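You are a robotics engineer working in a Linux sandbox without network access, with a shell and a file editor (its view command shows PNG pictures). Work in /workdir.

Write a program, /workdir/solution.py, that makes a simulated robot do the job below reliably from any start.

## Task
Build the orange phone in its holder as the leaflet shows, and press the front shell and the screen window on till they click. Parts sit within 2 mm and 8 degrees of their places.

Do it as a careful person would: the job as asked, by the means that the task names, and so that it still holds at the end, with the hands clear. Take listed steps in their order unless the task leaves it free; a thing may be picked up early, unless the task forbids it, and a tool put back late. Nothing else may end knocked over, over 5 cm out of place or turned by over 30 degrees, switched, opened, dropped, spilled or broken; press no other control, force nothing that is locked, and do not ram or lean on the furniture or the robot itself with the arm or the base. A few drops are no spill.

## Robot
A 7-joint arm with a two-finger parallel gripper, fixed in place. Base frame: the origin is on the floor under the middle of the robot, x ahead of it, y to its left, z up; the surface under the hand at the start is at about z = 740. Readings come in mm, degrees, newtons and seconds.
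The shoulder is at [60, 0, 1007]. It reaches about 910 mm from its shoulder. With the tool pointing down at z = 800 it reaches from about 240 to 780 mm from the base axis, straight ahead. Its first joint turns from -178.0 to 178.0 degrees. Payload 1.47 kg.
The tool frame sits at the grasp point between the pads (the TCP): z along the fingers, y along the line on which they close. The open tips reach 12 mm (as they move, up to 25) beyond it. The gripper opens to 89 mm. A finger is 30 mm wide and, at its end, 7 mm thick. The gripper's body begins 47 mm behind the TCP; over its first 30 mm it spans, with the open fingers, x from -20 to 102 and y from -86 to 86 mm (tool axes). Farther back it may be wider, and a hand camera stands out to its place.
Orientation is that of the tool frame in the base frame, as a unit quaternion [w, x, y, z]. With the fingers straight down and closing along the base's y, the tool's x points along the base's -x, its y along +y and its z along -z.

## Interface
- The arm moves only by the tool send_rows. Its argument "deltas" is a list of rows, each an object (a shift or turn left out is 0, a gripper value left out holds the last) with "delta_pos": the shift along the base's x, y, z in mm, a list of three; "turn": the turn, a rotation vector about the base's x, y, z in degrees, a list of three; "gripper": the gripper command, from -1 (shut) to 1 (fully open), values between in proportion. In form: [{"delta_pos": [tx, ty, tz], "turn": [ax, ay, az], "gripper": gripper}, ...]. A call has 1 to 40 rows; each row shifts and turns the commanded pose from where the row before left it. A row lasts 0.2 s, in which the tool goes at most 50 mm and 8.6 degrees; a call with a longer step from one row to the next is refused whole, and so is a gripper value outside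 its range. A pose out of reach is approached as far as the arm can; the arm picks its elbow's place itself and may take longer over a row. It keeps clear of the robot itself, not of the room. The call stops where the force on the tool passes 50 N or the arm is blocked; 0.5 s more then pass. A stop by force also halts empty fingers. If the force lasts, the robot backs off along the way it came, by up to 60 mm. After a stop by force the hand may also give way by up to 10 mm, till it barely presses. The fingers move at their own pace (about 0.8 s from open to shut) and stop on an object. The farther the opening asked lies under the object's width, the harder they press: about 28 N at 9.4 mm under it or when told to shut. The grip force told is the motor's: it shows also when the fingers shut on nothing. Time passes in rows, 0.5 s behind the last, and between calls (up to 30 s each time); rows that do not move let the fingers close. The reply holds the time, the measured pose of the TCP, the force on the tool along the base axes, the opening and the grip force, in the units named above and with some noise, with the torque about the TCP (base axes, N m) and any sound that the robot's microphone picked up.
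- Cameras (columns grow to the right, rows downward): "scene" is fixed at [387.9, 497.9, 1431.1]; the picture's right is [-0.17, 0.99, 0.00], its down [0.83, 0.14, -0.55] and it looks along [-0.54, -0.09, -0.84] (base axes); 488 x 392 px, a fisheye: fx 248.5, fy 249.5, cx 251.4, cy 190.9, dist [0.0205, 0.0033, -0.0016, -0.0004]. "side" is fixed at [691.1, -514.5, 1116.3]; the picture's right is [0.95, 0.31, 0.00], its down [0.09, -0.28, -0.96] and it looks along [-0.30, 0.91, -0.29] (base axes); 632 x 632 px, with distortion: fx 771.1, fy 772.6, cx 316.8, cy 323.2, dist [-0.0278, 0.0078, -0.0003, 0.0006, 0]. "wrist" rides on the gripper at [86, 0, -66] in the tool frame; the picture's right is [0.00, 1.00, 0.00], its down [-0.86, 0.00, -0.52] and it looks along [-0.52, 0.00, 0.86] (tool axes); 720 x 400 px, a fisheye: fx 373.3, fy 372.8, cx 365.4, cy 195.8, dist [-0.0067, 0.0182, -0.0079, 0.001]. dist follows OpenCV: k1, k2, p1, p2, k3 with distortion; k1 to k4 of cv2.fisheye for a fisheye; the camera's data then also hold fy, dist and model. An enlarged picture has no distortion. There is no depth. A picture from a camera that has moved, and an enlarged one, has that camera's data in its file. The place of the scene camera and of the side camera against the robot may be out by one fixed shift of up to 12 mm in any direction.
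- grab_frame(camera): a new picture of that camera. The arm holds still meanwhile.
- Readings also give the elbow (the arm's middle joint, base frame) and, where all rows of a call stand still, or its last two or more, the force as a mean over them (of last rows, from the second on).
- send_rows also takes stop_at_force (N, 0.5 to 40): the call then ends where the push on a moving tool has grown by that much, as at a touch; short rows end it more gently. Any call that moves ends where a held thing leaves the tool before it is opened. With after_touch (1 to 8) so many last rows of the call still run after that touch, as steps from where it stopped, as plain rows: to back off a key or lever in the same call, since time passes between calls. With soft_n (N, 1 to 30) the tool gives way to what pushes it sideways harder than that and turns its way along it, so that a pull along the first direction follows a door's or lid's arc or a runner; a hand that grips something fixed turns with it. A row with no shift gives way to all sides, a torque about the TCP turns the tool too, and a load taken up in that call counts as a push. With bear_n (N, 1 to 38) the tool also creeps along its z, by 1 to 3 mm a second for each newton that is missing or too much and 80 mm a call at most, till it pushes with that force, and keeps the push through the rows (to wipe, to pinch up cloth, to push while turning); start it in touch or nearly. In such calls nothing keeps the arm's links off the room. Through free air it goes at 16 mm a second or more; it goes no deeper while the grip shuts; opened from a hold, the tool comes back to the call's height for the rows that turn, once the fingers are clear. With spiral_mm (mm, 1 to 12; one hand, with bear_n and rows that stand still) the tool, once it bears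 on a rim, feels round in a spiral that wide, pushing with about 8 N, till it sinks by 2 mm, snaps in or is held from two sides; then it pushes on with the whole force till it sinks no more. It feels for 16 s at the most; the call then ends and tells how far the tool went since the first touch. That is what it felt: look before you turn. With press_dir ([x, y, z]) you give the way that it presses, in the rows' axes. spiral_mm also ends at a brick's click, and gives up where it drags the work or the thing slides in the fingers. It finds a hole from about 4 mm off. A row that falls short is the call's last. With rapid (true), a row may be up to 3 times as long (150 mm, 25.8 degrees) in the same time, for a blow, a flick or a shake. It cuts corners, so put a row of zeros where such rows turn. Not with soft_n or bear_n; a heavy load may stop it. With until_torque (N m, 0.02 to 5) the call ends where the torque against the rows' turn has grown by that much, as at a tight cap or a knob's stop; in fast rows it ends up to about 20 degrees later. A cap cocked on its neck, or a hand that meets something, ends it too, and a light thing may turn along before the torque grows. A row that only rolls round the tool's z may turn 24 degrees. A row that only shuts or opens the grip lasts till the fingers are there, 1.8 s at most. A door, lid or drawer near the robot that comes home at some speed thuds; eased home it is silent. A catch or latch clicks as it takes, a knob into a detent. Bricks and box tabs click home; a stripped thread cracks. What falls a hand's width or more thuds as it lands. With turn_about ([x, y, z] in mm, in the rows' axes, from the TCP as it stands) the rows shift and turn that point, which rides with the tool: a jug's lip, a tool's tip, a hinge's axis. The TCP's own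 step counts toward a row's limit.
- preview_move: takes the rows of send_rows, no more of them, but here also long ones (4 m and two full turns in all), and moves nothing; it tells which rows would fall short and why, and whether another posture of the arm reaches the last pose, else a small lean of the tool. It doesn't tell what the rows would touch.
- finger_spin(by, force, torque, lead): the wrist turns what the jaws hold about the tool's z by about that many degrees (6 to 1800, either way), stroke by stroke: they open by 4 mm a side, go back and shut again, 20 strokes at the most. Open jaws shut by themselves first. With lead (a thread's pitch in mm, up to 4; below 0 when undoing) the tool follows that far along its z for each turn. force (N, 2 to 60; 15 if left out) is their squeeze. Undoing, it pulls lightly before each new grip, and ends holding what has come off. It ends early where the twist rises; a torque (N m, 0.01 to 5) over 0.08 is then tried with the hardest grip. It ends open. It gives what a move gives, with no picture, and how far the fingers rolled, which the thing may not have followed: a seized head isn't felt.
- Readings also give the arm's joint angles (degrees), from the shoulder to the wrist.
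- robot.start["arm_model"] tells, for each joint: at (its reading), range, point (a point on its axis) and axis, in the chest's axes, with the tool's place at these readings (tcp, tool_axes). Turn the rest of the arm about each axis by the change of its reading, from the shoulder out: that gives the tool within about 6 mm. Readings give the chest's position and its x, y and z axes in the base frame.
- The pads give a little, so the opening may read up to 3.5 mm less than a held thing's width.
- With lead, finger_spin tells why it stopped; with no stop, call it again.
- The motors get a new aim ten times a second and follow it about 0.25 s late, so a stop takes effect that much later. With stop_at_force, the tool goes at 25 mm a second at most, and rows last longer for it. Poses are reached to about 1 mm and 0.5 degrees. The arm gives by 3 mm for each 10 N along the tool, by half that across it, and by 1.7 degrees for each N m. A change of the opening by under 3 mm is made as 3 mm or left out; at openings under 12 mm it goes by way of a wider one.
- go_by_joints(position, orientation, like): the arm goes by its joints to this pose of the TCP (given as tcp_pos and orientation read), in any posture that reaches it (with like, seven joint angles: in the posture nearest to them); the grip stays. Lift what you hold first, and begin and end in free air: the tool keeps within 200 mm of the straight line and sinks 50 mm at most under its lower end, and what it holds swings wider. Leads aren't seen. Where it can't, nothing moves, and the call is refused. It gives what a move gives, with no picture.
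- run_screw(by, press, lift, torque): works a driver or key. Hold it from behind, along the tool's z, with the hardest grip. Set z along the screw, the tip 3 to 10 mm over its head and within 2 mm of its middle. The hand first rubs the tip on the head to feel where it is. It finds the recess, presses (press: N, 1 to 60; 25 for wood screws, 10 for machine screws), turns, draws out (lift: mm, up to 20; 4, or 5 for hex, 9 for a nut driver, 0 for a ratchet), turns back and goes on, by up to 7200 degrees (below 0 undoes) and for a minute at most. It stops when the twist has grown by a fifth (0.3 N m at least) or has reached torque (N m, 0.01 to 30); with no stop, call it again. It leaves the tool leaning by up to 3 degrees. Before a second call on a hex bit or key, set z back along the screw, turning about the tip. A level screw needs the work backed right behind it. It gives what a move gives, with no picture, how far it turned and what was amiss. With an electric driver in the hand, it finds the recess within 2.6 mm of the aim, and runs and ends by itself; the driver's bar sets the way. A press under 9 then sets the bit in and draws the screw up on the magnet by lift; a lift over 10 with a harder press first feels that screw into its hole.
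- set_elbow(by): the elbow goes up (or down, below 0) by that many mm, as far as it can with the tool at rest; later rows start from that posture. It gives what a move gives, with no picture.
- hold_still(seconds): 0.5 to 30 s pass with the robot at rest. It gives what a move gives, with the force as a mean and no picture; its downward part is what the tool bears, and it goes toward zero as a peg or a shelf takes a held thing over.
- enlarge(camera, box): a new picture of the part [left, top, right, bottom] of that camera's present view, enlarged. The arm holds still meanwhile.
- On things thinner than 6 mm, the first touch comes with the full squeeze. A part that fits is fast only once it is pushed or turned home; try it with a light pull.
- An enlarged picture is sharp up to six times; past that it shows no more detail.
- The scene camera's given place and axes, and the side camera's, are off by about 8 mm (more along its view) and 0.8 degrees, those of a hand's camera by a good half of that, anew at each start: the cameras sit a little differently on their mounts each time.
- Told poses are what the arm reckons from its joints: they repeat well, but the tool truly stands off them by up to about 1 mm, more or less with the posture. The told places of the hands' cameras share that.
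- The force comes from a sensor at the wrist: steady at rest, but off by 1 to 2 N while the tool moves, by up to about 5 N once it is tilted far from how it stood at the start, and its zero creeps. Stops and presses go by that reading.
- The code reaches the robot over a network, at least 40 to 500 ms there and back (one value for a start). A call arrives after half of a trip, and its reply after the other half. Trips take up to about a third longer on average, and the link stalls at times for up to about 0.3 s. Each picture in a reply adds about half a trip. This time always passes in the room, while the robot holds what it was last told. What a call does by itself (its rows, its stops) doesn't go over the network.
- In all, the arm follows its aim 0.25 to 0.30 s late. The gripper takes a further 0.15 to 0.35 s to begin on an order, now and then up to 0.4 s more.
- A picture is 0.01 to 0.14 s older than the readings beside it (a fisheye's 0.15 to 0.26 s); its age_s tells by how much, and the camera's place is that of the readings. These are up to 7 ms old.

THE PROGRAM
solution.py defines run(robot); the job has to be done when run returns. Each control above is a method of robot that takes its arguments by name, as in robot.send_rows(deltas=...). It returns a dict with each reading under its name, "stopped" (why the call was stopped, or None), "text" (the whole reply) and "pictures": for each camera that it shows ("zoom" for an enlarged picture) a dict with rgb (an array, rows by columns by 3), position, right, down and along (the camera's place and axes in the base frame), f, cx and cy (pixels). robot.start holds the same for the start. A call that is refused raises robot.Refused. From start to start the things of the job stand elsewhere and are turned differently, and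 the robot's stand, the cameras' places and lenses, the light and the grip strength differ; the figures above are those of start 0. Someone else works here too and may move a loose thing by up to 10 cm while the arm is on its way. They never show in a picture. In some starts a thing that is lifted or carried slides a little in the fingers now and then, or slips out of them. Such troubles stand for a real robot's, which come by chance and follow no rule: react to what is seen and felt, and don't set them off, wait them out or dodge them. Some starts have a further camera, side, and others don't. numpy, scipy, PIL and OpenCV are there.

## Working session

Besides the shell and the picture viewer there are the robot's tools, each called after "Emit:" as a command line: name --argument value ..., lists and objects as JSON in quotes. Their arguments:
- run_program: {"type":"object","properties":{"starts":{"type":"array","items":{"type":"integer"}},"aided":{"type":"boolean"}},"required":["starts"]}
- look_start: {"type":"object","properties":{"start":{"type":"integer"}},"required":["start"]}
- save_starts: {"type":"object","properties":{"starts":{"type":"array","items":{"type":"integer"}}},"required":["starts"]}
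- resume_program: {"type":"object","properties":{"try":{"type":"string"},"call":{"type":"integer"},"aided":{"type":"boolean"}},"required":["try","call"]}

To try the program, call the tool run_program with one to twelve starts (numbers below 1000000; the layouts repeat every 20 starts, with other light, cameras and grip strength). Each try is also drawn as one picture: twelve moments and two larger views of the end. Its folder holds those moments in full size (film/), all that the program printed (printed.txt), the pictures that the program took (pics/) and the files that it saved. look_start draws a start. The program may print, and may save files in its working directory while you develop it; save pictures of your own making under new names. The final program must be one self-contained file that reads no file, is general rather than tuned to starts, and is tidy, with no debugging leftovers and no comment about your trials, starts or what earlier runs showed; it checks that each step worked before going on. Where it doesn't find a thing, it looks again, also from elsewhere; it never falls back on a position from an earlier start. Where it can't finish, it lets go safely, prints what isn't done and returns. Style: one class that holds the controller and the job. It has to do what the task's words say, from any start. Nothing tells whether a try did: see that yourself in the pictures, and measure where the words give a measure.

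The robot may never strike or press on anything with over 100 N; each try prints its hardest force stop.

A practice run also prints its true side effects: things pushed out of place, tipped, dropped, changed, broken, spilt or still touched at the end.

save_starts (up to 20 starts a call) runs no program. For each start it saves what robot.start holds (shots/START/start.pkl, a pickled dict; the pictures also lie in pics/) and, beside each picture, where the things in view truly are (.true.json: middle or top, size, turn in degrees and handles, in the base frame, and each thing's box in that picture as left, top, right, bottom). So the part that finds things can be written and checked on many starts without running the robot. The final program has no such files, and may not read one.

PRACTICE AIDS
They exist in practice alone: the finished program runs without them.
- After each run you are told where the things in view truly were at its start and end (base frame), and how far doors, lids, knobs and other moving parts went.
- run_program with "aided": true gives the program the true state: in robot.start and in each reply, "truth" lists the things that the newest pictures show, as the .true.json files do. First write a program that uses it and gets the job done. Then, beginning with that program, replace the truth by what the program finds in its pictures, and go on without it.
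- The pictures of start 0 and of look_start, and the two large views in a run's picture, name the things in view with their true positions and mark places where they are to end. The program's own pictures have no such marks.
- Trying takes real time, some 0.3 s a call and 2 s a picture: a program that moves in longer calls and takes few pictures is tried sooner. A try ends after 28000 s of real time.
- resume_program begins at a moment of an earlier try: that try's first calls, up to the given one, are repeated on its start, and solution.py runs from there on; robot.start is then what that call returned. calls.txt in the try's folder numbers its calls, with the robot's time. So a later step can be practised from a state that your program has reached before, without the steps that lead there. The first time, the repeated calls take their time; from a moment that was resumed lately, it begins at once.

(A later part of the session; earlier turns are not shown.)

```bash
cd /workdir; cat src/c_job.py
```

```text
    def candidates(self, name, views, turns):
        """Poses at which these overview pictures seem to show the part, as (score, pose), best first."""
        yaw, height = yaw_of(self.holder), MAT_TOP if name in ('housing', 'shell') else POST_TOP
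        twins = [self.place(other)[:2, 3] for other in self.fitted if FACES[other] is FACES[name]]
        spots = [(likeness - abs((yaw_of(guess) - yaw + 180) % 360 - 180) / 2000, guess, view)
                 for view in views for likeness, guess in spot(view, name, yaw + np.array(turns), height)
                 if all(np.linalg.norm(guess[:2, 3] - twin) > 6 for twin in twins)
                 and (inverse(self.holder) @ guess)[1, 3] < LEAFLET_FOOT]
        scored = []
        for likeness, guess, view in sorted(spots, key=lambda item: -item[0])[:24]:
            where, found = fit(view, name, guess, freedom(name, 3, 0, 4), span=1.5, yaws=(-3, 0, 3))
            scored.append((likeness + found / 2, where))
        scored.sort(key=lambda item: -item[0])
        return [(score, where) for i, (score, where) in enumerate(scored)
                if all(np.linalg.norm(where[:2, 3] - better[:2, 3]) > 8 for _, better in scored[:i])]

    def forget(self, name, where):
        """Paints a part out of the overview pictures, as it no longer lies there."""
        for view in self.overviews:
            outline = cv2.convexHull(project(view, self.corners(name, where)).astype(np.int32))
            cv2.fillConvexPoly(view['image'], outline, (MAT / view['balance']).tolist())

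    def inspect(self, name, where):
        """Measures a loose part from two places. Returns its pose and the last picture, or None."""
        eyes, points, top = [], [], (0, 0, FACES[name][0]['height'])
        aside = -50 * self.holder[:3, 0] * np.sign(apply(inverse(self.holder), where[:3, 3])[0] or 1)
        for shift, span in ((aside, 8), ((0, 0, 0), 4)):
            grip = self.grip(name, where)
            if grip is None or not self.travel(shifted(where @ grip, np.add(shift, (0, 0, 20))), opening=89):
                return None
            view = self.photo(self.corners(name, where), 14)
            where, found = fit_loosely(view, name, where, self.solids(view, name), span, (-8, -4, 0, 4, 8))
            if found < .5:
                return None
            eyes.append(view['camera'][:3, 3])
            points.append(apply(where, top))
        return shifted(where, crossing(eyes, points) - points[-1]), view

    def find(self, name):
        """Looks for a loose part: where it was, in the pictures at hand, then in new ones."""
        around = range(-180, 180, 6 if max(SIZES[name]) > 25 else 10) if not is_round(name) else [0]
        if self.last_seen is not None:
            yield self.last_seen
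        else:
            turns = around if name in ('housing', 'shell') or is_round(name) else (-5, 0, 5)
            yield from (where for score, where in self.candidates(name, self.overviews, turns)[:1] if score > .8)
        if self.last_seen is not None:
            self.survey([apply(inverse(self.holder), self.last_seen[:3, 3])[:2]], 210)
            yield from (where for score, where in self.candidates(name, self.overviews[-1:], around)[:2] if score > .6)
        self.overviews = []
        self.survey(LOOKOUTS[:2] + [(0, -30)] + LOOKOUTS[2:])
        yield from (where for _, where in self.candidates(name, self.overviews, around)[:4])

    def place(self, name):
        """Where the holder or a fitted part is."""
        return self.holder if name == 'holder' else self.seat(name) @ self.fitted[name]

    def seat(self, name):
        base, place, _ = STEPS[name]
        return self.place(base) @ pose(place)

    def solids(self, view, without):
        """What may hide a thing in the holder from the camera."""
        return view['fingers'] + [(self.place(name), blocks_of(name)) for name in ['holder', *self.fitted] if name != without]

    def see_base(self, name, where):
        """Measures the holder and what the part goes on, with the part at `where`. Returns the picture, or None."""
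        view = self.photo(self.corners(name, self.seat(name)), 70)
        base, part = STEPS[name][0], [(where, blocks_of(name))]
        holder, found = fit(view, 'holder', self.holder, freedom('holder', 2, 1, 1), self.solids(view, 'holder') + part, 2.5)
        if found < .5:
            return None
        self.holder = holder
        if base != 'holder':
            seen, found = fit(view, base, self.place(base), freedom(base, 1, 0, .5), self.solids(view, base) + part, 1)
            if found > .5 and name != 'shell':
                self.fitted[base] = inverse(self.seat(base)) @ seen
        return view

    def see_held(self, name):
        """Measures how the part sits in the fingers."""
        view = self.photo(self.corners(name, self.tool() @ self.held))
        where, found = fit(view, name, view['tool'] @ self.held, freedom(name, 3, 0, 3 * (not is_small(name))), view['fingers'], 4)
        if not is_small(name):
            slid, found_slid = fit(view, name, where, freedom(name, 5, 5, 5, 8), view['fingers'], 2)
            change = inverse(where) @ slid
            if found_slid > found + .12 and max(abs(change[2, 3]), abs(turn_of(change)).max()) > 1.5:
                where, found = slid, found_slid
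        held = inverse(view['tool']) @ where
        if found > .3 and abs(held[1, 3]) < 1.5:
            self.held = held

    # The job

    def reaches(self, tool):
        _, y, z = apply(inverse(self.holder) @ tool, HAND).T
        return (y < LEAFLET_FOOT + LEAFLET_SLOPE * (z + HOLDER_TOP - TABLE)).all() and self.posture(tool) is not None

    def grip(self, name, where):
        """The tool's pose against the part, such that the arm reaches both the part and its seat."""
        yaws, leans, low, top, width = GRIPS[name]
        for yaw in yaws:
            for lean in leans:
                # The middle of the patch that the pads press on should lie at the middle of the part.
                slope = np.tan(np.radians(lean))
                back = .8 if is_round(name) else (top - low) * (1 / slope - slope) / 3 if lean else 0
                grip = self.tip_at(apply(pose(turn=(0, 0, yaw)), (0, -back, low)), yaw, lean, width)
                if all(self.reaches(place @ grip) for place in (where, self.seat(name))):
                    return grip
        return None

    def holds(self, name):
        return -2.5 < self.reply['opening'] - GRIPS[name][-1] < 1.5

    def clear_height(self):
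        """A height at which a part passes over everything on the mats and in the holder."""
        tops = [self.place(name)[2, 3] + max(block[5] for block in blocks_of(name)) for name in self.fitted]
        return max([POST_TOP + 9, *tops]) + 5

    def pick(self, name, where, view):
        """Feels for the ground beside the part, which tells its height, then takes it. Returns whether it holds it."""
        grip, (_, _, low, _, width) = self.grip(name, where), GRIPS[name]
        if grip is None:
            return False
        self.move((shifted(where @ grip, (0, 0, 16)), 8), opening=max(width + 10, 18), settle=3)
        self.move((shifted(where @ grip, (0, 0, 9)), 4))
        touched, ground = self.touch(low + 22, fast=8), self.fingertip_height()
        gap = where[2, 3] - ground
        outside = (abs(apply(inverse(self.holder), where[:3, 3])[:2]) > (32, 71)).any() or not self.fitted
        if touched and outside and where[2, 2] > .999 and -2.5 < gap < 10:
            lower = gap - (POST_TOP - MAT_TOP) * (gap > 3.5)
            where, _ = fit(view, name, shifted(where, (0, 0, -lower)), freedom(name, 3, 0, 3), view['fingers'], 2)
        goal = where @ grip
        blocked = ground + .3 - where[2, 3] - low
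        if touched and blocked > 1.5 + 2 * (low < 0):
            return False
        self.land(shifted(goal, (0, 0, max(0, blocked) * touched)))
        self.move(opening=max(0, width - 10))
        self.last_seen = where
        if not self.holds(name):
            self.move(opening=max(width + 10, 18))
            return False
        # The closing fingers centre the part and square it up.
        off = inverse(self.tool()) @ goal
        self.held = pose(off[:3, 3] * (1, 0, 1), turn_of(off) * (0, 1, 0)) @ inverse(grip)
        self.move((shifted(self.aim, (0, 0, 3)), 1.5), (shifted(self.aim, (0, 0, self.clear_height() - where[2, 3])), 6), settle=4)
        return self.holds(name)

    def insert(self, name):
        """Carries the part to its seat and sets it down till it goes in. Returns whether it got there."""
        _, place, entry = STEPS[name]
        depth, tip = entry - place[2], TIPPED.get(name, 0)
        dip = SIZES[name][1] / 2 * np.sin(np.radians(tip))

        def above(height, offset=(0, 0)):
            return self.seat(name) @ pose((*offset, height + dip), (tip, 0, 0)) @ inverse(self.held)

        def miss():
            return (inverse(self.seat(name)) @ self.tool() @ self.held)[:3, 3] - (0, 0, dip)

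        self.see_held(name)
        over = above(self.clear_height() - self.seat(name)[2, 3])
        if not self.move(*self.route(self.aim, over, 22), settle=5) or not self.holds(name):
            return False
        self.see_held(name)
        self.see_base(name, self.tool() @ self.held)
        self.move((above(depth + 4), 4), settle=1)
        levels = []
        for attempt in range(12):
            offset = .12 * max(0, attempt - 2) ** .8 * np.array([np.cos(2.4 * attempt), np.sin(2.4 * attempt)])
            for again in range(5):
                self.move((above(depth + 3, offset), 3), (above(depth + 1.5, offset), .5), settle=1)
                if abs(miss()[:2] - offset).max() < .3 + .05 * again:
                    break
            if not self.holds(name):
                return False
            self.touch(1.5 + (1.5 if is_small(name) or name == 'cell' else depth + 1.5))
            levels.append(miss()[2])
            sunk, aside = depth - levels[-1], abs(miss()[:2]).max()
            if name == 'window':
                done = aside < .25 + .02 * attempt
            elif depth > 3:
                done = levels[-1] < 2.5 and aside < .55 + .1 * attempt or attempt > 2 and aside < .3
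            else:
                done = (sunk > .8 or sunk > .25 and aside < .45 or max(levels) - levels[-1] > 1.2 and aside < .6
                        or attempt > 4 and aside < .25)
            if done or attempt == 11:
                return True
            self.move((shifted(self.aim, (0, 0, max(3, sunk + 2))), 1.5), settle=3)
            if not self.holds(name):
                return True
            self.see_held(name)
            self.see_base(name, self.tool() @ self.held)

    def release(self, name):
        if self.held is not None:
            self.last_seen = self.tool() @ self.held
        if self.holds(name):
            self.move(opening=max(GRIPS[name][-1] + 4, 13))
        self.held = None
        self.move((shifted(self.aim, (0, 0, 4)), 2), (shifted(self.aim, (0, 0, 18)), 7))

    def press(self):
        """Pushes down harder and harder, giving way sideways, till just past the click or to a limit of force."""
        zero, self.clicked = self.force() * (1, 1, 0), False
        for _ in range(16):
            push, last = self.force() - zero, self.clicked
            spare = 43 - np.linalg.norm(self.force())
            step = (*np.clip(.3 * push[:2], -1.5, 1.5), -min(2.5, spare / 3.5))
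            if spare < 2 or not self.move((shifted(self.aim, step), .6)) or last:
                break

    def feel(self, tip, point):
        """Comes down on a point from just above it. Returns how far above it the fingertips met something."""
        self.move((tip, 3), settle=1)
        return self.fingertip_height() - point[2] if self.touch(self.fingertip_height() - point[2] + 4) else -np.inf

    def rub(self, toward):
        """With a fingertip on a part, drags it by a shift and then round in a small circle, so that it drops in."""
        start = shifted(self.aim, (0, 0, -1))
        angles = np.linspace(0, 3 * np.pi, 13)
        ring = [toward + .8 * np.array([np.cos(angle), np.sin(angle), 0]) for angle in angles]
        self.move(*[(shifted(start, shift), .7) for shift in (0 * toward, toward, *ring, toward)])

    def check(self, name):
        """Looks at the part in its seat and feels whether it is down; rubs it in or presses it home as needed."""
        point = FEEL_AT.get(name, (0, 0, SIZES[name][2]))
        tips = [self.tip_at(point, 0, lean, -2) for lean in ((0,) if name in FELT_FLAT else (30, 25, 20))]
        tip = next((tip for tip in tips if self.reaches(self.seat(name) @ tip)), tips[-1])
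        for attempt in range(4):
            self.travel(shifted(self.seat(name) @ tip, (0, 0, 14)), opening=89)
            view = self.see_base(name, self.seat(name))
            if view is None:
                return False
            if is_small(name):
                view = self.photo(self.corners(name, self.seat(name)), 14)
            where, found = fit(view, name, self.seat(name), freedom(name, 3, 0, 5), self.solids(view, name), 3, (-4, 0, 4))
            if found < .4:
                if name not in CLICKING:
                    return False
                where = self.seat(name)
            self.last_seen, offset = where, inverse(self.seat(name)) @ where
            self.move((shifted(self.seat(name) @ tip, (0, 0, 12)), 4), opening=0, settle=5)
            over, top = shifted(self.seat(name) @ tip, (0, 0, 7 if name in ('board', 'shell') else 4)), apply(self.seat(name), point)
            proud = self.feel(over, top)
            there = proud > -1.5
            if name in CLICKING and there and proud < 2.4:
                self.press()
                proud = self.feel(over, top)
            if name in CLICKING:
                sits = there and (self.clicked and proud < 1.1 or attempt > 1 and proud < .65)
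            else:
                sits = there and proud < (1 if name in FELT_FLAT else .65) and abs(offset[:2, 3]).max() < 1.3
            if sits:
                self.fitted[name] = offset
            elif there and attempt < 3:
                self.rub(self.seat(name)[:3, 3] - where[:3, 3])
            self.move((shifted(self.tool(), (0, 0, 16)), 4))
            if sits or not there:
                return sits
        return False

    def assemble(self, name):
        """Brings one part to its seat, again if it slips or doesn't sit. Returns whether it sits."""
        self.last_seen = None
        for _ in range(ATTEMPTS):
            for guess in self.find(name):
                sight = self.inspect(name, guess)
                self.forget(name, guess if sight is None else sight[0])
                self.last_seen = guess if self.last_seen is None else self.last_seen
                if sight is not None:
                    break
            else:
                return False
            arrived = self.pick(name, *sight) and self.insert(name)
            self.release(name)
            if arrived and self.check(name):
                return True
        return False

    def build(self):
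        """Does the job and says what is left undone."""
        if self.find_holder() and (self.calibrate() or self.calibrate()):
            self.survey(LOOKOUTS)
            self.finish()

    def finish(self):
        for name in STEPS:
            if name not in self.fitted and not self.assemble(name):
                print('Not done:', ', '.join(name for name in STEPS if name not in self.fitted))
                break
        self.travel(shifted(self.aim, (0, 0, 90)))
```

```bash
cd /workdir; cat src/z_dev.py; cat src/mk.sh; cat sm.py; cat lg.sh; ls; ls runs 2>/dev/null | tail -20
```

```text
import pickle,os,sys,time,re
np.set_printoptions(precision=2,suppress=True,linewidth=200)
_fit=fit; _n=[0]; _B=[None]; _Q=[0]
def V(a): return '['+' '.join('%.2f'%x for x in a)+']'
def fit(view,name,guess,slack,solids=(),span=0.,yaws=(0,)):
    M,f=_fit(view,name,guess,slack,solids,span,yaws)
    if _Q[0]: return M,f
    _n[0]+=1; D=inverse(guess)@M; H=_B[0].holder; R=M if H is None else inverse(H)@M
    print('   fit#%d %s f=%.2f d=%s %s at %s %s'%(_n[0],name,f,V(D[:3,3]),V(turn_of(D)),V(R[:3,3]),V(turn_of(R))))
    if 'id' not in view:
        view['id']=_n[0]; cv2.imwrite('img%04d.jpg'%_n[0],view['image'].astype(np.uint8)[:,:,::-1],[1,97])
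    pickle.dump(dict(view={k:v for k,v in view.items() if k!='image'},name=name,guess=guess,slack=slack,solids=solids,span=span,yaws=yaws,M=M,f=f),open('fit%04d.pkl'%_n[0],'wb'))
    return M,f
class Spy:
    def __init__(s,r): s.r=r; s.Refused=r.Refused; s.start=r.start; s.n=0
    def __getattr__(s,k):
        def f(**kw):
            try: r=getattr(s.r,k)(**kw)
            except s.r.Refused as e: print('   REFUSED',k,e); raise
            s.n+=1
            if 'tcp_pos' in r:
                known={'stopped','text','clock','tcp_pos','orientation','contact_force','torque','opening','grip_force','joint angles','elbow','pictures','chest position','chest axes','truth','stops so far'}
                ex={a:str(b)[:90] for a,b in r.items() if a not in known and not a.startswith(('mean','joints allow','stopped in row'))}
                st=re.sub(r'stopped in row (\d+): the force on the tool changed by as much.*',r'T\1',r['stopped'] or '')[:330]
                print('      %d %s t=%.1f p=%s F=%s o=%s %s %s %s'%(s.n,k[:4],r['clock'],r['tcp_pos'],r['contact_force'],r['opening'],np.round(r['joint angles']).astype(int).tolist() if k!='send_rows' or len(kw['deltas'])>9 and 'stop_at_force' not in kw else '',st,ex or ''))
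            return r
        return f
def wrap(b,k):
    o=getattr(b,k)
    def f(*a,**kw):
        if k=='rub': print('   RUB',V(a[0]))
        if k in('assemble','pick','inspect','insert','release','check'): print('%s %s'%(k.upper(),a[0]))
        if k=='survey': print('SURVEY',len(a[0]))
        if k=='assemble': b.cur=a[0]; b.t0=b.reply['clock']; b.n_ins=b.n_pick=0
        if k in('assemble','check'): save(b)
        if k=='candidates': _Q[0]=1
        if k=='pick': b.n_pick+=1; z0=a[1][2,3]
        r=o(*a,**kw)
        _Q[0]=0
        if k=='touch':
            extra='tip %.2f'%(b.fingertip_height()-b.holder[2,3])
            if b.held is not None:
                D=inverse(b.seat(b.cur))@b.tool()@b.held; extra='part-seat %s %s'%(V(D[:3,3]),V(turn_of(D))); b.n_ins+=1
            elif b.cur: extra+=' proud %.2f'%(b.fingertip_height()-apply(b.seat(b.cur),FEEL_AT.get(b.cur,(0,0,SIZES[b.cur][2])))[2])
            print('   touch',r,extra)
        elif k=='candidates': print('   cand',[('%.2f'%s,V((inverse(b.holder)@w)[:2,3]),round(yaw_of(inverse(b.holder)@w))) for s,w in r[:3]])
        elif k=='inspect': print('   inspect',None if r is None else V((inverse(b.holder)@r[0])[:3,3])+V(turn_of(inverse(b.holder)@r[0])))
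        elif k=='pick':
            x=''
            if b.held is not None: x='low %.2f lean %.0f dz %.2f'%(apply(inverse(b.held),[(x,0,finger_reach(b.reply['opening'])) for x in(-15,15)])[:,2].min(),np.degrees(np.arcsin(b.held[0,2]))*1,z0-b.last_seen[2,3])
            print('   pick',r,x)
        elif k=='assemble': print('=> %s %s off %s picks %d touches %d t=%.0f'%(a[0],r,V(b.fitted[a[0]][:2,3]) if r else '',b.n_pick,b.n_ins,b.reply['clock'])); b.summary.append('%s%s:%d/%d'%('' if r else 'FAIL ',a[0][:7],b.n_pick,b.n_ins))
        elif k=='calibrate': X=inverse(b.mount)@b.hand_eye; print('CAL',r,X[:3,3],turn_of(X),b.holder[:3,3])
        elif k=='survey': pickle.dump([{**v,'image':v['image'].astype(np.uint8)} for v in b.overviews[-len(a[0]):]],open('survey_%d.pkl'%b.robot.n,'wb'))
        elif k in('insert','find_holder','check','press'): print('  ',k,r)
        return r
    setattr(b,k,f)
def save(b):
    d={k:v for k,v in b.__dict__.items() if k!='robot' and not callable(v) and k not in('overviews','reply','lens')}
    if not os.path.exists('overviews.pkl'): pickle.dump(([{**v,'image':v['image'].astype(np.uint8)} for v in b.overviews],b.robot.start['arm_model'],b.lens),open('overviews.pkl','wb'))
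    d['reply']={k:v for k,v in b.reply.items() if k!='pictures'}
    pickle.dump(d,open('state_%d.pkl'%b.robot.n,'wb')); print('   state',b.robot.n)
def run(robot):
    spy=Spy(robot)
    if RESUME:
        d=pickle.load(open('/workdir/runs/%s/state_%d.pkl'%RESUME[:2],'rb')); ov,am,lens=pickle.load(open('/workdir/runs/%s/overviews.pkl'%RESUME[0],'rb'))
        spy.start={**d['reply'],'arm_model':am,'pictures':{'wrist':lens},'chest position':[0,0,1007]}; spy.n=RESUME[1]
    b=_B[0]=PhoneBuilder(spy); b.cur=None; b.summary=[]
    if RESUME:
        b.__dict__.update(d); b.overviews=[{**v,'image':v['image'].astype(np.float32)} for v in ov]
        if 'left diode' in b.fitted and 'right diode' not in b.fitted: b.forget('left diode',b.candidates('left diode',b.overviews,(-5,0,5))[0][1])
    for k in('assemble','pick','inspect','press','insert','release','check','touch','calibrate','find_holder','candidates','survey','rub'): wrap(b,k)
    so=sys.stdout; sys.stdout=open('log.txt','w',buffering=1)
    try:
        if RESUME and len(RESUME)>2: b.check(b.cur)
        b.finish() if RESUME else b.build()
    finally:
        sys.stdout=so; print(' '.join(s for s in b.summary if not s.endswith((':1/1',':1/2'))),'| fitted',len(b.fitted))
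#!/bin/bash
cd /workdir/src; { cat a_head.py b_core.py c_job.py z_dev.py; echo "RESUME=${1:-None}"; echo "$2"; } > ../solution.py; python -m py_compile ../solution.py
# sm.py run... [-p part] : one line per attempt
import sys,re
a=sys.argv[1:]; parts=None
if '-p' in a: i=a.index('-p'); parts=a[i+1:]; a=a[:i]
import glob
runs=[r[5:] for x in a for r in sorted(glob.glob('runs/'+x+('' if 'start' in x else '_start*')))]
rows={}
for run in runs:
    cur=None; st=None; line=''
    def flush():
        global line
        if line: rows.setdefault(cur,[]).append('%-4s%s'%(run.split('start')[1],line))
        line=''
    for l in open('runs/%s/log.txt'%run):
        l=l.strip(); m=re.match(r'(ASSEMBLE|INSPECT|PICK|INSERT|RELEASE|CHECK|SURVEY) (.*)',l)
        if m:
            st=m[1]
            if st=='ASSEMBLE': flush(); cur=m[2]
            if st=='SURVEY': line+=' S'+m[2]
            if st=='CHECK' and cur is None: cur=m[2]
            continue
        if cur is None: continue
        if l.startswith('inspect None'): line+=' x'
        m=re.match(r'pick (\w+) ?(low (\S+) lean (\S+) dz (\S+))?',l)
        if m: line+=' P%s'%(m[1][0]+('(%.1f,%s,%.1f)'%(float(m[3]),m[4],float(m[5])) if m[2] else ''))
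        m=re.match(r'touch (\w)\w+ part-seat \[(.*?)\]',l)
        if m: line+=' %s[%s]'%(m[1],' '.join('%.1f'%float(x) for x in m[2].split()))
        m=re.match(r'fit#(\d+) (.*?) f=(\S+) d=\[(\S+) (\S+) \S+ \[\S+ \S+ (\S+)\]',l)
        if m and st=='CHECK' and m[2]==cur: line+=' | #%s f%s (%.1f %.1f %.0f)'%(m[1],m[3],float(m[4]),float(m[5]),float(m[6]))
        m=re.match(r'touch \w+ tip \S+ proud (\S+)',l)
        if m and st=='CHECK': line+=' proud '+m[1]
        if l.startswith('RUB'): line+=' RUB'
        if 'passed its limit' in l: line+=' !FORCE'
        if 'left the tool' in l: line+=' !LOST'
        if 'heard' in l: line+=' '+re.search(r"'heard': '(.*?)'",l)[1].upper()+'@'+re.search(r'F=\[.*?, .*?, (.*?)\]',l)[1]
        if l.startswith('check'): line+=' '+('ok' if 'True' in l else 'NO'); flush()
    flush()
for p in rows:
    if parts is None or p in parts: print(p); print('\n'.join('  '+r[:260] for r in rows[p]))
#!/bin/bash
# lg.sh run part -> log of that part
awk -v p="$2" '/^ASSEMBLE/{on=(p=="" || index($0,"ASSEMBLE " p)==1)} on' runs/$1/log.txt | sed -E 's/^ +//; s/, / /g; s/-0\.00/0/g; s/0\.00/0/g; s/ +$//'
Ms.pkl
__pycache__
cal1.py
colours.py
ev.py
fl.py
geo.py
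geo2.py
geo3.py
he17.npy
he5.npy
lg.sh
lib_explore.py
meas.py
mos.py
mos2.py
obl.py
obl2.py
pics
rc.py
runs
sheet.py
shots
sm.py
solution.py
src
start0
t_moved.py
t_win.py
tab.py
tab2.py
v
vf.py
vis.py
020_start22
020_start27
020_start31
020_start34
020_start36
020_start38
021_start7
022_start7
023_start40
023_start42
023_start43
023_start44
023_start45
023_start46
023_start48
023_start50
023_start52
023_start55
023_start57
023_start59
```

```bash
cd /workdir; ls runs/023_start52 | grep -v -E '^(fit|img|state)' ; ls runs/023_start52/film | head -20; cat src/t_grip.py src/t_grip2.py src/t_near.py src/t_sv.py src/t_body.py
```

```text
calls.txt
film
film.png
log.txt
overviews.pkl
pics
printed.txt
solution.py
survey_49.pkl
00_0s.png
01_63s.png
02_99s.png
03_170s.png
04_269s.png
05_377s.png
06_595s.png
07_772s.png
08_955s.png
09_1186s.png
10_1387s.png
11_1626s.png
exec(open('/workdir/src/a_head.py').read()+open('/workdir/src/b_core.py').read()+open('/workdir/src/c_job.py').read())
import pickle,types
np.set_printoptions(precision=0,suppress=True,linewidth=200)
s=pickle.load(open('/workdir/shots/14/start.pkl','rb')); b=PhoneBuilder(types.SimpleNamespace(start=s))
H=pickle.load(open('/workdir/src/holders.pkl','rb'))
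if __name__=='__main__':
  print(s['arm_model']['range'])
  b.holder=level(H[14]); b.holder[2,3]=750
  for yaw,p in((148,(-119,30,-1)),(180,(0,0,9)),(-32,(-119,30,-1))):
    for lean in (-20,-10,0,10,20):
        t=b.holder@b.tip_at(p,yaw,lean,58); print(yaw,lean,b.reaches(t),b.posture(t),b.posture(t,10))
exec(open('/workdir/src/t_grip.py').read().split("if __name__")[0])
for L in sorted(H):
    b.holder=level(H[L]); b.holder[2,3]=750; b.fitted={'housing':np.eye(4)}; out=[]
    for n,p in(('housing',(-215,50,-4)),('shell',(-119,32,-4))):
        r=''
        for yaw in range(-180,180,15):
            g=b.grip(n,b.holder@pose(p,(0,0,yaw))); r+='-' if g is None else 'o' if g[1,0]>0 else 'F'
        out.append(r)
    print(L,b.holder[:2,3],round(yaw_of(b.holder)),*out)
exec(open('/workdir/src/t_grip.py').read().split("if __name__")[0])
import json,glob
NM={'phone cell':'cell','vibrator motor':'motor','rear camera':'camera','torch diode':'left diode','aerial strip':'aerial','mouthpiece capsule':'mouthpiece','main board':'board','phone screen':'screen','call key strip':'call keys','rear housing':'housing'}
T={}
for L in range(20):
    T[L]={}
    for f in glob.glob('/workdir/shots/%d/pics/*.true.json'%L):
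        for t in json.load(open(f))['things']:
            n=NM.get(t['name'],t['name'])
            if n in FACES: T[L][n]=pose((*t['centre'][:2],t['foot_top_z'][0]),(0,0,t['yaw']))
    if 'screen' in T[L]: T[L]['window']=T[L]['screen']@pose((89,0,0))
pickle.dump(T,open('/workdir/src/truth.pkl','wb'))
if __name__=='__main__':
  for L in range(20):
    b.holder=level(H[L]); b.holder[2,3]=750; b.fitted={k:np.eye(4) for k in('housing','board','shell')}
    out=[]
    for n in ('number pad','call keys','screen','mouthpiece','earpiece','board'):
        if n not in T[L]: out.append(n[:4]+' ?'); continue
        w=T[L][n]; g=b.grip(n,w)
        if g is None: out.append(n[:4]+' NONE r%d'%np.hypot(w[0,3]-60,w[1,3])); continue
        j=b.posture(w@g); out.append('%s r%d y%d l%d j%d,%d'%(n[:4],np.hypot(w[0,3]-60,w[1,3]),yaw_of(g)-90,np.degrees(np.arccos(-g[2,2]))+.5,j[0],j[3]))
    print(L,' | '.join(out))
exec(open('/workdir/src/t_grip.py').read().split("if __name__")[0])
for L in range(20):
    b.holder=level(H[L]); b.holder[2,3]=750; o=[]
    for x,y in LOOKOUTS+[(0,-30)]:
        p=apply(b.holder,(x,y,0)); o.append(next(((yaw,lean) for yaw, lean in ((0, 31), (0, 22), (0, 12), (180, 31), (0, 0), (180, 15)) if b.reaches(b.viewpoint(p,yaw_of(b.holder)+yaw,lean,290))),None))
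    print(L,o,[int(b.posture(b.viewpoint(b.holder[:3,3],yaw_of(b.holder)+y,l,190)) is not None) for y,l in ((0, 25), (60, 25), (0, 45), (-60, 20), (0, 5))],b.posture(b.viewpoint(apply(b.holder, (0, -40, 0)), yaw_of(b.holder), 20, 330)) is not None)
exec(open('/workdir/src/t_grip.py').read().split("if __name__")[0])
import glob
def pts(j):
    m=s['arm_model']; link=pose((0,0,1007)); P=[]
    for a,p,t in zip(np.array(m['axis']),np.array(m['point']),np.array(j)-m['at']):
        P.append(apply(link,p)); link=link@pose(p,a*t); link[:3,3]-=link[:3,:3]@p
    return np.array(P)
bad=set(); good=set()
for f in glob.glob('/workdir/runs/0[12]*/log.txt'):
    for l in open(f):
        m=re.search(r'o=\S+ \[([-\d, ]+)\]',l)
        if m: (bad if "robot's body" in l else good).add(tuple(int(x) for x in m[1].split(',')))
for j in sorted(bad): P=pts(j); print(j,P[2],P[3],P[4],P[6])
G=np.array(sorted(good)); E=np.array([pts(j)[3] for j in G]); print(len(G))
print('good, by j3'); 
for i in np.argsort(G[:,2])[:14]: print(G[i],E[i])
print('good, by elbow x')
for i in np.argsort(E[:,0])[:10]: print(G[i],E[i])
print('----')
import json,collections
for f in sorted(glob.glob('/workdir/runs/0[12]*/log.txt')):
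    B=set();Gd=set()
    for l in open(f):
        m=re.search(r'o=\S+ \[([-\d, ]+)\]',l)
        if m: (B if "robot's body" in l else Gd).add(tuple(int(x) for x in m[1].split(',')))
    if not Gd: continue
    E=np.array([pts(j)[2] for j in Gd]); d=np.hypot(E[:,0]+150,E[:,1]-170)
    js=glob.glob(f[:-7]+'pics/*scene.json'); cam=np.array(json.load(open(sorted(js)[0]))['position']) if js else None
    if B or d.min()<135: print(f.split('/')[-2],cam,'nearest good',E[d.argmin()],'bad',*[pts(j)[2] for j in list(B)[:4]])
```

```bash
cd /workdir; python sm.py 023 | cut -c1-230
```

```text
None
  40   S4
  42   S4
  43   S4
  44   S4
  45   S4
  46   S4
  48   S4
  50   S4
  52   S4
  55   S4
  57   S4
  59   S4
housing
  40   PT(1.3,10,0.1) T[0.1 0.1 -0.0] | #22 f0.96 (0.2 0.0 0) proud -0.44 ok
  42   PT(1.9,10,0.2) T[0.1 0.2 -0.4] | #22 f0.97 (0.3 -0.1 0) proud -0.00 ok
  43   PT(1.4,10,0.3) T[0.1 0.2 -0.3] | #22 f0.99 (0.3 -0.3 0) proud -0.40 ok
  44   PT(1.5,10,-1.1) T[0.3 -0.1 0.1] | #21 f0.99 (0.1 -0.0 0) proud -0.13 ok
  45   PT(1.9,10,0.7) T[0.6 -0.0 -0.1] T[0.4 0.1 -0.2] | #32 f0.93 (0.1 0.2 0) proud -0.03 ok
  46   PT(1.9,10,-0.3) T[-0.1 0.1 -0.0] | #22 f0.96 (-0.2 -0.1 -0) proud -0.02 ok
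  48   PT(1.7,10,-0.9) T[-0.3 0.1 0.8] | #21 f0.97 (-0.0 0.0 -0) proud 0.34 ok
  50   PT(2.1,10,-1.1) T[0.1 0.2 0.3] | #22 f0.90 (0.0 -0.2 0) proud -0.09 ok
  52   PT(1.8,10,-0.5) F[-0.0 0.3 -0.4] | #28 f0.91 (-0.2 0.1 0) proud -0.48 ok
  55   PT(1.3,10,-0.0) T[-0.1 0.2 -0.2] | #22 f0.87 (-0.2 0.4 -0) proud 0.43 ok
  57   PT(1.7,10,-0.1) T[0.1 0.1 0.1] | #22 f0.95 (-0.2 -0.2 0) proud -0.19 ok
  59   x S1 x x S5 x x x x
cell
  40   PT(3.3,20,-0.9) T[-0.1 0.2 2.1] T[-0.2 0.1 2.2] T[0.2 0.2 1.6] | #46 f0.84 (0.2 -0.5 -0) proud -0.56 ok
  42   PT(3.5,20,-0.5) T[0.0 -0.2 1.9] F[0.5 0.1 1.6] T[0.3 0.2 1.9] F[0.2 0.0 1.7] | #50 f0.58 (-0.3 -1.6 -0) proud -0.22 RUB | #53 f0.70 (-0.3 0.4 0) proud -0.15 ok
  43   PT(3.6,25,-1.6) T[-0.3 0.5 1.9] F[0.2 0.4 1.4] | #42 f0.31 (-2.2 0.7 -0) NO
  43   x S1 PT(3.8,15,0.0) T[-0.0 1.2 7.8] T[0.4 0.7 7.7] T[0.3 0.0 6.0] | #71 f0.59 (2.0 -0.9 0) proud 3.33 RUB | #74 f0.55 (-0.6 -0.8 0) proud 3.54 RUB | #77 f0.52 (-0.1 -1.3 0) proud 3.38 RUB | #80 f0.53 (-1.1 -1.7 0) proud 3.3
  43   x S1 PT(3.4,15,0.0) T[0.3 0.2 3.1] T[0.1 0.2 3.3] T[0.1 0.1 3.0] T[0.2 0.1 3.1] T[0.1 0.3 3.0] T[0.1 0.1 2.9] | #121 f0.60 (0.1 -1.6 -0) proud 3.48 RUB | #124 f0.57 (-0.3 -1.7 -0) proud 3.34 RUB | #127 f0.62 (0.5 -1.2 -0) p
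  44   PT(3.6,20,-1.0) T[-0.0 -0.2 2.2] T[-0.1 0.2 2.0] T[-0.2 0.3 2.1] T[0.1 -0.2 2.5] T[0.1 -1.2 2.5] T[-0.0 -0.8 2.8] T[-0.1 0.4 1.9] T[-0.2 -0.4 2.8] T[0.4 0.3 1.7] | #69 f0.84 (-0.2 -0.5 0) proud 0.35 ok
  45   PT(3.7,15,-0.5) F[0.0 -0.3 1.0] | #48 f0.73 (-0.3 -0.5 0) proud -0.07 ok
  46   PT(3.3,25,-0.3) T[-0.2 0.3 2.3] T[-0.3 -0.1 1.8] T[-0.0 0.0 1.6] | #46 f0.84 (-0.1 -0.5 0) proud -0.18 ok
  48   PT(3.8,25,-1.7) T[-0.0 0.2 1.8] T[-0.5 0.1 1.2] F[-0.6 0.1 0.9] | #45 f0.84 (-0.3 -0.2 0) proud 0.40 ok
  50   PT(3.6,25,-1.2) T[0.1 -0.0 2.0] T[-0.3 0.3 2.1] T[-0.1 0.4 2.0] T[-0.0 0.6 1.9] T[0.3 -0.0 1.8] F[0.1 0.3 1.9] F[0.2 1.1 1.6] T[-0.6 -0.3 2.0] F[0.7 0.6 1.9] F[-0.6 0.3 2.1] T[0.5 -0.1 1.9] F[0.1 0.8 2.2] | #82 f0.16 (2.0 0
  50   x S1 PT(4.5,15,0.0) T[0.3 0.1 6.4] T[0.6 -0.1 6.3] T[0.1 -0.0 6.2] T[0.1 0.1 6.2] T[0.3 0.4 6.5] T[0.3 -0.2 6.2] T[0.8 1.0 6.4] T[0.3 -0.1 6.3] T[0.5 0.1 6.5] T[-0.4 0.4 6.3] T[0.8 -0.6 6.2] T[0.4 1.1 6.5] | #144 f0.47 (0.1
  50   PT(3.8,15,0.0) T[0.5 0.2 6.8] T[0.6 0.4 6.1] T[0.6 0.7 6.2] T[0.4 0.0 6.2] T[-0.0 -0.2 4.2] | #184 f0.55 (-0.2 -1.6 -0) proud 3.86 RUB | #187 f0.52 (-0.5 -1.5 1) proud 3.67 RUB | #190 f0.52 (-0.4 -1.4 1) proud 3.58 RUB | #1
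  52   PT(3.8,20,-1.0) F[0.0 -0.0 1.1] | #44 f0.70 (-0.0 -0.2 -0) proud -0.25 ok
  55   PT(3.4,20,-1.1) T[-0.2 -0.1 1.4] | #38 f0.70 (-0.1 -0.1 0) proud 0.08 ok
  57   PT(3.8,25,-0.4) F[0.4 0.0 0.5] | #38 f0.83 (-0.0 -0.1 0) proud -0.07 ok
motor
  40   PT(3.7,25,-0.2) F[-0.3 -0.2 0.4] | #60 f1.00 (0.3 -0.2 0) proud -0.63 ok
  42   PT(3.5,25,-0.6) F[0.0 -0.4 0.1] | #67 f0.60 (-0.0 -0.3 0) proud -0.21 ok
  44   PT(3.3,25,-0.6) F[0.6 0.1 0.1] | #83 f1.00 (0.5 0.2 0) proud -0.16 ok
  45   PT(3.6,25,-0.4) !LOST x S1 S5 x x x x
  46   PT(3.4,25,0.5) F[0.2 0.2 -0.3] | #60 f0.96 (0.3 0.4 -0) proud -0.52 ok
  48   PT(3.1,25,-1.3) F[0.2 -0.0 0.1] | #59 f0.82 (-0.0 0.5 -0) proud 0.25 ok
  52   PT(3.6,25,0.2) F[-0.1 -0.2 1.0] | #58 f0.85 (0.2 -0.1 0) proud -0.51 ok
  55   PT(3.4,25,-0.2) F[0.0 -0.2 0.5] | #52 f0.68 (0.1 0.1 -0) proud -0.30 ok
  57   PT(3.2,25,-0.4) F[0.1 -0.3 0.5] | #52 f0.96 (0.5 -0.2 -0) proud -0.25 ok
ringer
  40   PT(1.7,25,0.2) F[-0.2 0.3 0.3] | #74 f0.86 (0.1 -0.1 -0) proud -0.47 ok
  42   x S1 x S5 x x x x
  44   x S1 x S5 x x x x
  46   x S1 x S5 x x x x
  48   x S1 x S5 x x x x
  52   PT(1.4,35,0.3) F[0.2 -0.2 0.1] | #72 f0.70 (-0.2 0.3 0) proud -0.72 ok
  55   x S1 x S5 x x x x
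  57   x S1 x S5 x x x x
earphone connector
  40   PT(3.6,30,-0.5) F[-0.3 -0.3 0.5] | #88 f0.92 (0.3 -0.1 0) proud -0.55 ok
  52   PT(3.1,30,-1.1) F[0.1 0.1 0.4] | #86 f0.92 (-0.3 0.5 -0) proud -0.62 ok
camera
  40   PT(2.4,25,-0.2) F[-0.1 -0.2 0.3] | #102 f1.00 (0.1 -0.3 0) proud -0.59 ok
  52   PT(2.3,26,-0.0) F[-0.0 -0.4 -0.4] | #100 f0.87 (0.2 -0.1 1) proud -0.66 ok
left diode
  40   PT(1.5,30,-0.5) F[0.1 0.2 1.6] | #116 f1.00 (-0.2 0.1 1) proud -0.59 ok
  52   PT(1.9,30,-2.0) F[-0.1 0.0 1.1] | #114 f1.00 (-0.1 -0.3 -0) proud -0.61 ok
right diode
  40   PT(1.8,30,0.5) F[0.3 0.0 1.0] | #130 f1.00 (-0.2 -0.4 0) proud -0.44 ok
  52   PT(2.0,30,-0.2) F[0.4 0.1 0.7] | #128 f1.00 (0.4 -0.2 0) proud -0.84 ok
mouthpiece
  40   PT(3.2,25,0.8) F[0.3 0.2 0.1] | #144 f1.00 (0.2 0.3 -0) proud -0.30 ok
  52   PT(3.5,25,0.0) F[-0.1 -0.6 0.2] | #142 f0.77 (0.2 0.1 -0) proud 0.39 ok
charging connector
  40   PT(3.1,25,-0.5) F[-0.4 -0.1 0.3] | #158 f0.68 (-0.4 -0.2 -0) proud -0.62 ok
  52   PT(3.4,25,-1.3) F[-0.1 0.8 1.2] F[-0.1 -0.3 0.8] | #159 f0.75 (0.2 -0.5 -0) proud -0.58 ok
aerial
  40   PT(3.7,25,0.4) F[0.2 0.2 1.4] | #172 f1.00 (0.4 -0.2 0) proud -0.42 ok
  52   PT(3.5,25,-0.8) F[0.0 0.2 0.2] | #173 f0.94 (-0.2 0.1 -0) proud -0.64 ok
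board
  40   PT(-1.6,10,-1.0) T[-0.1 0.1 -0.5] | #188 f0.60 (-0.1 -0.0 -0) proud -0.36 ok
  52   PT(-1.5,10,-0.4) T[-0.1 0.1 2.8] T[0.0 0.3 1.9] | #193 f0.59 (0.5 -1.8 -0) proud 1.68 RUB | #196 f0.62 (0.1 0.7 -0) proud -0.96 ok
earpiece
  40   PT(1.2,25,-0.6) F[-0.1 -0.1 0.4] | #202 f1.00 (0.0 -0.1 -0) proud -0.77 ok
  52   PT(1.3,25,0.1) F[-0.1 -0.0 0.3] | #209 f1.00 (-0.0 -0.1 -0) proud -1.16 ok
screen
  40   PT(1.6,10,-0.3) T[0.3 0.2 -0.1] | #218 f1.00 (-0.2 0.0 0) proud -0.94 ok
  52   PT(1.7,10,-0.3) T[-0.1 -0.0 -0.8] | #225 f0.98 (-0.5 0.7 0) proud -0.40 ok
number pad
  40   S5 x x x x
  52   PT(3.6,15,-0.0) T[0.3 -0.5 -0.6] | #241 f0.76 (-0.2 -0.4 0) proud -0.20 ok
call keys
  52   PT(3.8,20,-1.2) F[0.1 0.2 1.0] | #255 f0.65 (1.4 -1.9 -0) proud 0.99 RUB | #258 f0.57 (-0.7 -1.5 -0) proud 0.93 RUB | #261 f0.48 (-0.2 -1.2 -0) proud 0.90 ok
shell
  52   PT(3.1,10,0.5) T[0.1 -0.1 3.3] T[0.1 -0.1 2.8] T[0.2 -0.3 1.2] | #285 f0.44 (0.1 -0.8 0) proud 0.83 SNAP@21.0 POP@-0.4 proud -0.07 RUB | #288 f0.44 (-0.5 -0.8 -0) proud 0.30 SNAP@20.5 POP@0.1 proud 0.69 RUB | #291 f0.41 (1.
window
  52   PT(-1.8,-0,-0.3) T[-0.2 -0.1 2.8] | #307 f0.70 (-0.2 -1.5 -0) proud 1.14 SNAP@16.8 proud 0.19 ok
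```

View /workdir/runs/023_start52/film.png

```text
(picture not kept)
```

```bash
cd /workdir; ./lg.sh 023_start52 "shell" | cut -c1-200 | tail -n +22 | head -150
```

```text
577 send t=1378.2 p=[490.1 453.3 773.7] F=[1.1 0.9 -0.4] o=68.0
578 send t=1380.0 p=[490.1 453.3 773.9] F=[1.2 0.9 -0.2] o=58.0
579 send t=1382.9 p=[490.1 453.1 799.4] F=[1.1 1.1 -0.4] o=58.0 [90 51 -53 97 53 48 -28]
pick True low 3.12 lean 10 dz 0.54
INSERT shell
fit#269 shell f=0.79 d=[0.03 -0.33 -0.01] [0 0 -0.09] at [-114.01 52.23 21.51] [-0.03 -0.13 -0.82]
fit#270 shell f=0.97 d=[0.06 0.02 -0.50] [0.25 0.06 0.02] at [-113.94 52.25 21.01] [0.21 -0.06 -0.79]
581 send t=1387.1 p=[533.8 335.7 799.4] F=[1.1 1.0 -0.4] o=58.0 [84 45 -56 108 55 46 -45]
fit#271 shell f=0.66 d=[-0.04 0.02 0] [0 0 -0.01] at [-0.28 0.42 21.74] [-0.14 -0.07 -0.11]
fit#272 shell f=0.93 d=[0.11 0.01 -0.58] [0.26 0.11 0.04] at [-0.16 0.43 21.17] [0.13 0.04 -0.07]
fit#273 holder f=1.00 d=[0.06 -0.11 0.09] [0 0 0.01] at [0.06 -0.11 0.09] [0 0 0.01]
fit#274 housing f=0 d=[0 0 0] [0 0 0] at [-0.27 -0.32 -0.05] [0 0 0.02]
584 send t=1389.9 p=[533.7 334.4 795.1] F=[1.1 1.1 -0.4] o=58.0
585 send t=1392.1 p=[532.8 335.7 792.0] F=[1.1 0.9 -0.3] o=58.0
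586 send t=1394.3 p=[533.0 335.5 791.8] F=[1.0 0.7 -0.4] o=58.0
587 send t=1398.4 p=[533.2 335.1 787.4] F=[0.8 0.9 1.0] o=58.0  T16
touch True part-seat [0.10 -0.05 3.33] [-0.11 -0.12 0.24]
588 send t=1400.7 p=[533.2 335.4 793.3] F=[0.9 1.0 -0.4] o=58.0
fit#275 shell f=0.69 d=[0.15 0 0] [0 0 0.07] at [-0.28 -0.04 15.15] [-0.14 -0.08 0.43]
fit#276 shell f=0.89 d=[-0.04 0.03 -0.58] [0.33 0.10 -0.02] at [-0.32 -0.01 14.58] [0.19 0.03 0.41]
fit#277 holder f=1.00 d=[0.08 0.06 -0.12] [0 0 -0.03] at [0.08 0.06 -0.12] [0 0 -0.03]
fit#278 housing f=0 d=[0 0 0] [0 0 0] at [-0.27 -0.32 -0.05] [0 0 0.02]
591 send t=1404.1 p=[533.0 335.2 792.1] F=[1.0 1.0 -0.2] o=58.0
592 send t=1408.1 p=[533.1 335.0 786.7] F=[1.2 0.9 -0.2] o=58.0  T16
touch True part-seat [0.05 -0.10 2.75] [0.23 0.14 -0.05]
593 send t=1410.7 p=[533.4 335.4 793.2] F=[1.0 1.0 -0.5] o=58.0
fit#279 shell f=0.77 d=[-0.02 -0.01 0] [0 0 -0.03] at [-0.57 -0.05 14.95] [0.27 0.20 -0.09]
fit#280 shell f=0.91 d=[-0.02 0.03 -0.55] [0.30 0.06 -0.01] at [-0.59 -0.02 14.40] [0.57 0.26 -0.10]
fit#281 holder f=1.00 d=[-0.17 -0.20 -0.03] [0 0 -0.02] at [-0.17 -0.20 -0.03] [0 0 -0.02]
fit#282 housing f=0 d=[0 0 0] [0 0 0] at [-0.27 -0.32 -0.05] [0 0 0.02]
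596 send t=1413.9 p=[533.5 335.1 792.2] F=[1.1 0.8 -0.5] o=58.0
597 send t=1415.9 p=[532.5 335.2 792.1] F=[1.3 0.8 -0.3] o=58.0
598 send t=1421.0 p=[532.8 334.9 785.1] F=[1.1 0.8 0.5] o=58.0  T21
touch True part-seat [0.16 -0.35 1.17] [-0.12 -0.09 -0.08]
insert True
RELEASE shell
599 send t=1422.9 p=[532.8 334.9 785.1] F=[1.0 0.7 -0.3] o=61.6
600 send t=1424.6 p=[532.7 335.0 803.0] F=[1.1 0.8 -0.3] o=61.6
CHECK shell
state 600
601 send t=1428.4 p=[540.4 342.0 806.2] F=[1.0 0.5 0.1] o=88.3 [78 49 -55 95 46 60 -36]
fit#283 holder f=1.00 d=[0.14 0.31 -0.01] [0 0 0.02] at [0.14 0.31 -0.01] [0 0 0.02]
fit#284 housing f=0 d=[0 0 0] [0 0 0] at [-0.27 -0.32 -0.05] [0 0 0.02]
fit#285 shell f=0.44 d=[0.08 -0.79 0] [0 0 0.06] at [-0.19 -1.10 5.96] [0 0 0.08]
603 send t=1431.3 p=[540.4 342.0 803.8] F=[1.1 0.5 0.0] o=0.0
604 send t=1432.8 p=[540.5 342.2 799.7] F=[1.1 0.3 0.1] o=0.0
605 send t=1437.5 p=[541.0 342.8 793.2] F=[1.0 0.2 1.0] o=0.0  T19
touch True tip 17.84 proud 0.83
606 send t=1439.4 p=[541.0 342.8 793.0] F=[1.5 0.8 3.8] o=0.0
607 send t=1441.3 p=[541.3 343.2 791.9] F=[0.9 0.6 7.3] o=0.0
608 send t=1443.3 p=[541.6 343.2 791.8] F=[0.3 0.3 10.3] o=0.0
609 send t=1445.3 p=[542.4 343.6 791.5] F=[-0.9 -0.4 13.6] o=0.0
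610 send t=1447.2 p=[542.6 343.7 791.3] F=[-2.6 -1.9 18.5] o=0.0
611 send t=1449.1 p=[542.4 343.6 791.0] F=[-1.1 -0.6 21.0] o=0.0   {'heard': 'snap'}
612 send t=1451.1 p=[542.3 343.6 791.0] F=[-0.8 -1.0 23.7] o=0.0
press None
613 send t=1453.8 p=[541.2 343.6 799.6] F=[2.1 1.9 -0.4] o=0.0   {'heard': 'pop'}
614 send t=1459.0 p=[541.3 342.7 792.3] F=[0.8 0.3 0.9] o=0.0  T21
touch True tip 16.94 proud -0.07
RUB [0.50 0.61 0]
615 send t=1463.9 p=[541.0 343.8 792.0] F=[1.2 -0.1 3.0] o=0.0 [76 50 -52 95 45 59 -36]
616 send t=1465.9 p=[540.9 344.6 807.5] F=[1.1 0.2 0.3] o=0.0
617 send t=1469.9 p=[540.5 342.4 806.4] F=[1.0 0.1 0.2] o=88.7 [77 48 -53 95 44 60 -35]
fit#286 holder f=1.00 d=[-0.01 0.03 0.04] [0 0 0] at [-0.01 0.03 0.04] [0 0 0]
fit#287 housing f=0 d=[0 0 0] [0 0 0] at [-0.27 -0.32 -0.05] [0 0 0.02]
fit#288 shell f=0.44 d=[-0.53 -0.81 0] [0 0 -0.18] at [-0.81 -1.13 5.96] [0 0 -0.16]
619 send t=1472.9 p=[540.8 342.4 803.8] F=[1.1 0.3 0.2] o=0.0
620 send t=1474.5 p=[540.9 342.5 799.3] F=[1.2 0.3 0.4] o=0.0
621 send t=1479.1 p=[541.2 342.9 792.7] F=[1.4 0.6 0.2] o=0.0  T18
touch True tip 17.31 proud 0.30
622 send t=1481.0 p=[541.3 342.8 792.1] F=[1.1 0.3 2.5] o=0.0
623 send t=1483.0 p=[542.2 343.1 791.9] F=[-0.3 -0.3 7.7] o=0.0
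624 send t=1485.0 p=[542.5 342.9 791.8] F=[0.3 0.3 10.2] o=0.0
625 send t=1486.9 p=[542.6 343.0 791.7] F=[0.3 -0.2 13.0] o=0.0
626 send t=1488.9 p=[542.6 343.1 791.4] F=[0.4 0.0 17.2] o=0.0
627 send t=1490.9 p=[542.5 343.1 791.0] F=[-1.3 -0.6 20.5] o=0.0   {'heard': 'snap'}
628 send t=1492.8 p=[542.4 343.1 791.0] F=[-1.1 -1.2 23.6] o=0.0
press None
629 send t=1495.8 p=[540.8 342.6 799.8] F=[1.1 0.2 0.1] o=0.0 [76 48 -51 95 43 58 -35]  {'heard': 'pop'}
630 send t=1500.6 p=[540.8 343.0 793.1] F=[0.9 0.1 1.1] o=0.0  T20
touch True tip 17.69 proud 0.69
RUB [0.95 0.20 0]
631 send t=1505.5 p=[541.9 343.0 793.2] F=[0.9 0.6 3.0] o=0.0 [75 49 -51 95 43 58 -35]
632 send t=1507.5 p=[542.4 343.1 809.0] F=[1.3 0.2 0.2] o=0.0
633 send t=1511.6 p=[541.1 342.6 806.2] F=[1.0 0.5 0.2] o=88.7 [76 47 -51 95 42 59 -35]
fit#289 holder f=1.00 d=[-0.15 -0.10 -0.16] [0 0 -0.01] at [-0.15 -0.10 -0.16] [0 0 -0.01]
fit#290 housing f=0 d=[0 0 0] [0 0 0] at [-0.27 -0.32 -0.05] [0 0 0.02]
fit#291 shell f=0.41 d=[1.11 -0.14 0] [0 0 0.10] at [0.83 -0.46 5.96] [0 0 0.13]
635 send t=1514.4 p=[540.2 342.7 804.2] F=[1.4 0.5 0.2] o=0.0
636 send t=1516.0 p=[540.5 343.0 799.0] F=[1.1 0.5 0.3] o=0.0
637 send t=1520.6 p=[540.6 342.7 793.4] F=[1.2 0.7 0.9] o=0.0  T18
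touch True tip 18.17 proud 1.17
638 send t=1522.5 p=[540.9 342.9 793.2] F=[0.5 0.5 4.1] o=0.0
639 send t=1524.5 p=[541.1 343.2 792.9] F=[-0.2 -0.3 8.8] o=0.0
640 send t=1526.4 p=[541.5 343.1 792.8] F=[-1.2 0.0 11.8] o=0.0
641 send t=1528.4 p=[541.4 343.1 792.7] F=[-1.2 -0.6 15.0] o=0.0
642 send t=1530.3 p=[541.4 343.1 792.5] F=[-2.5 -0.2 19.4] o=0.0
643 send t=1532.3 p=[541.0 343.1 791.2] F=[-2.5 -0.5 21.0] o=0.0   {'heard': 'snap'}
644 send t=1534.3 p=[540.9 343.0 791.1] F=[-2.7 -0.1 25.1] o=0.0
press None
645 send t=1537.0 p=[540.4 342.2 798.8] F=[1.2 0.6 0.2] o=0.0
646 send t=1541.9 p=[540.8 342.6 792.1] F=[1.4 0.6 0.7] o=0.0  T20
touch True tip 16.83 proud -0.17
647 send t=1543.8 p=[542.1 342.1 808.1] F=[1.4 0.5 0.0] o=0.0
check True
=> shell True off [1.11 -0.14] picks 1 touches 3 t=1544
```

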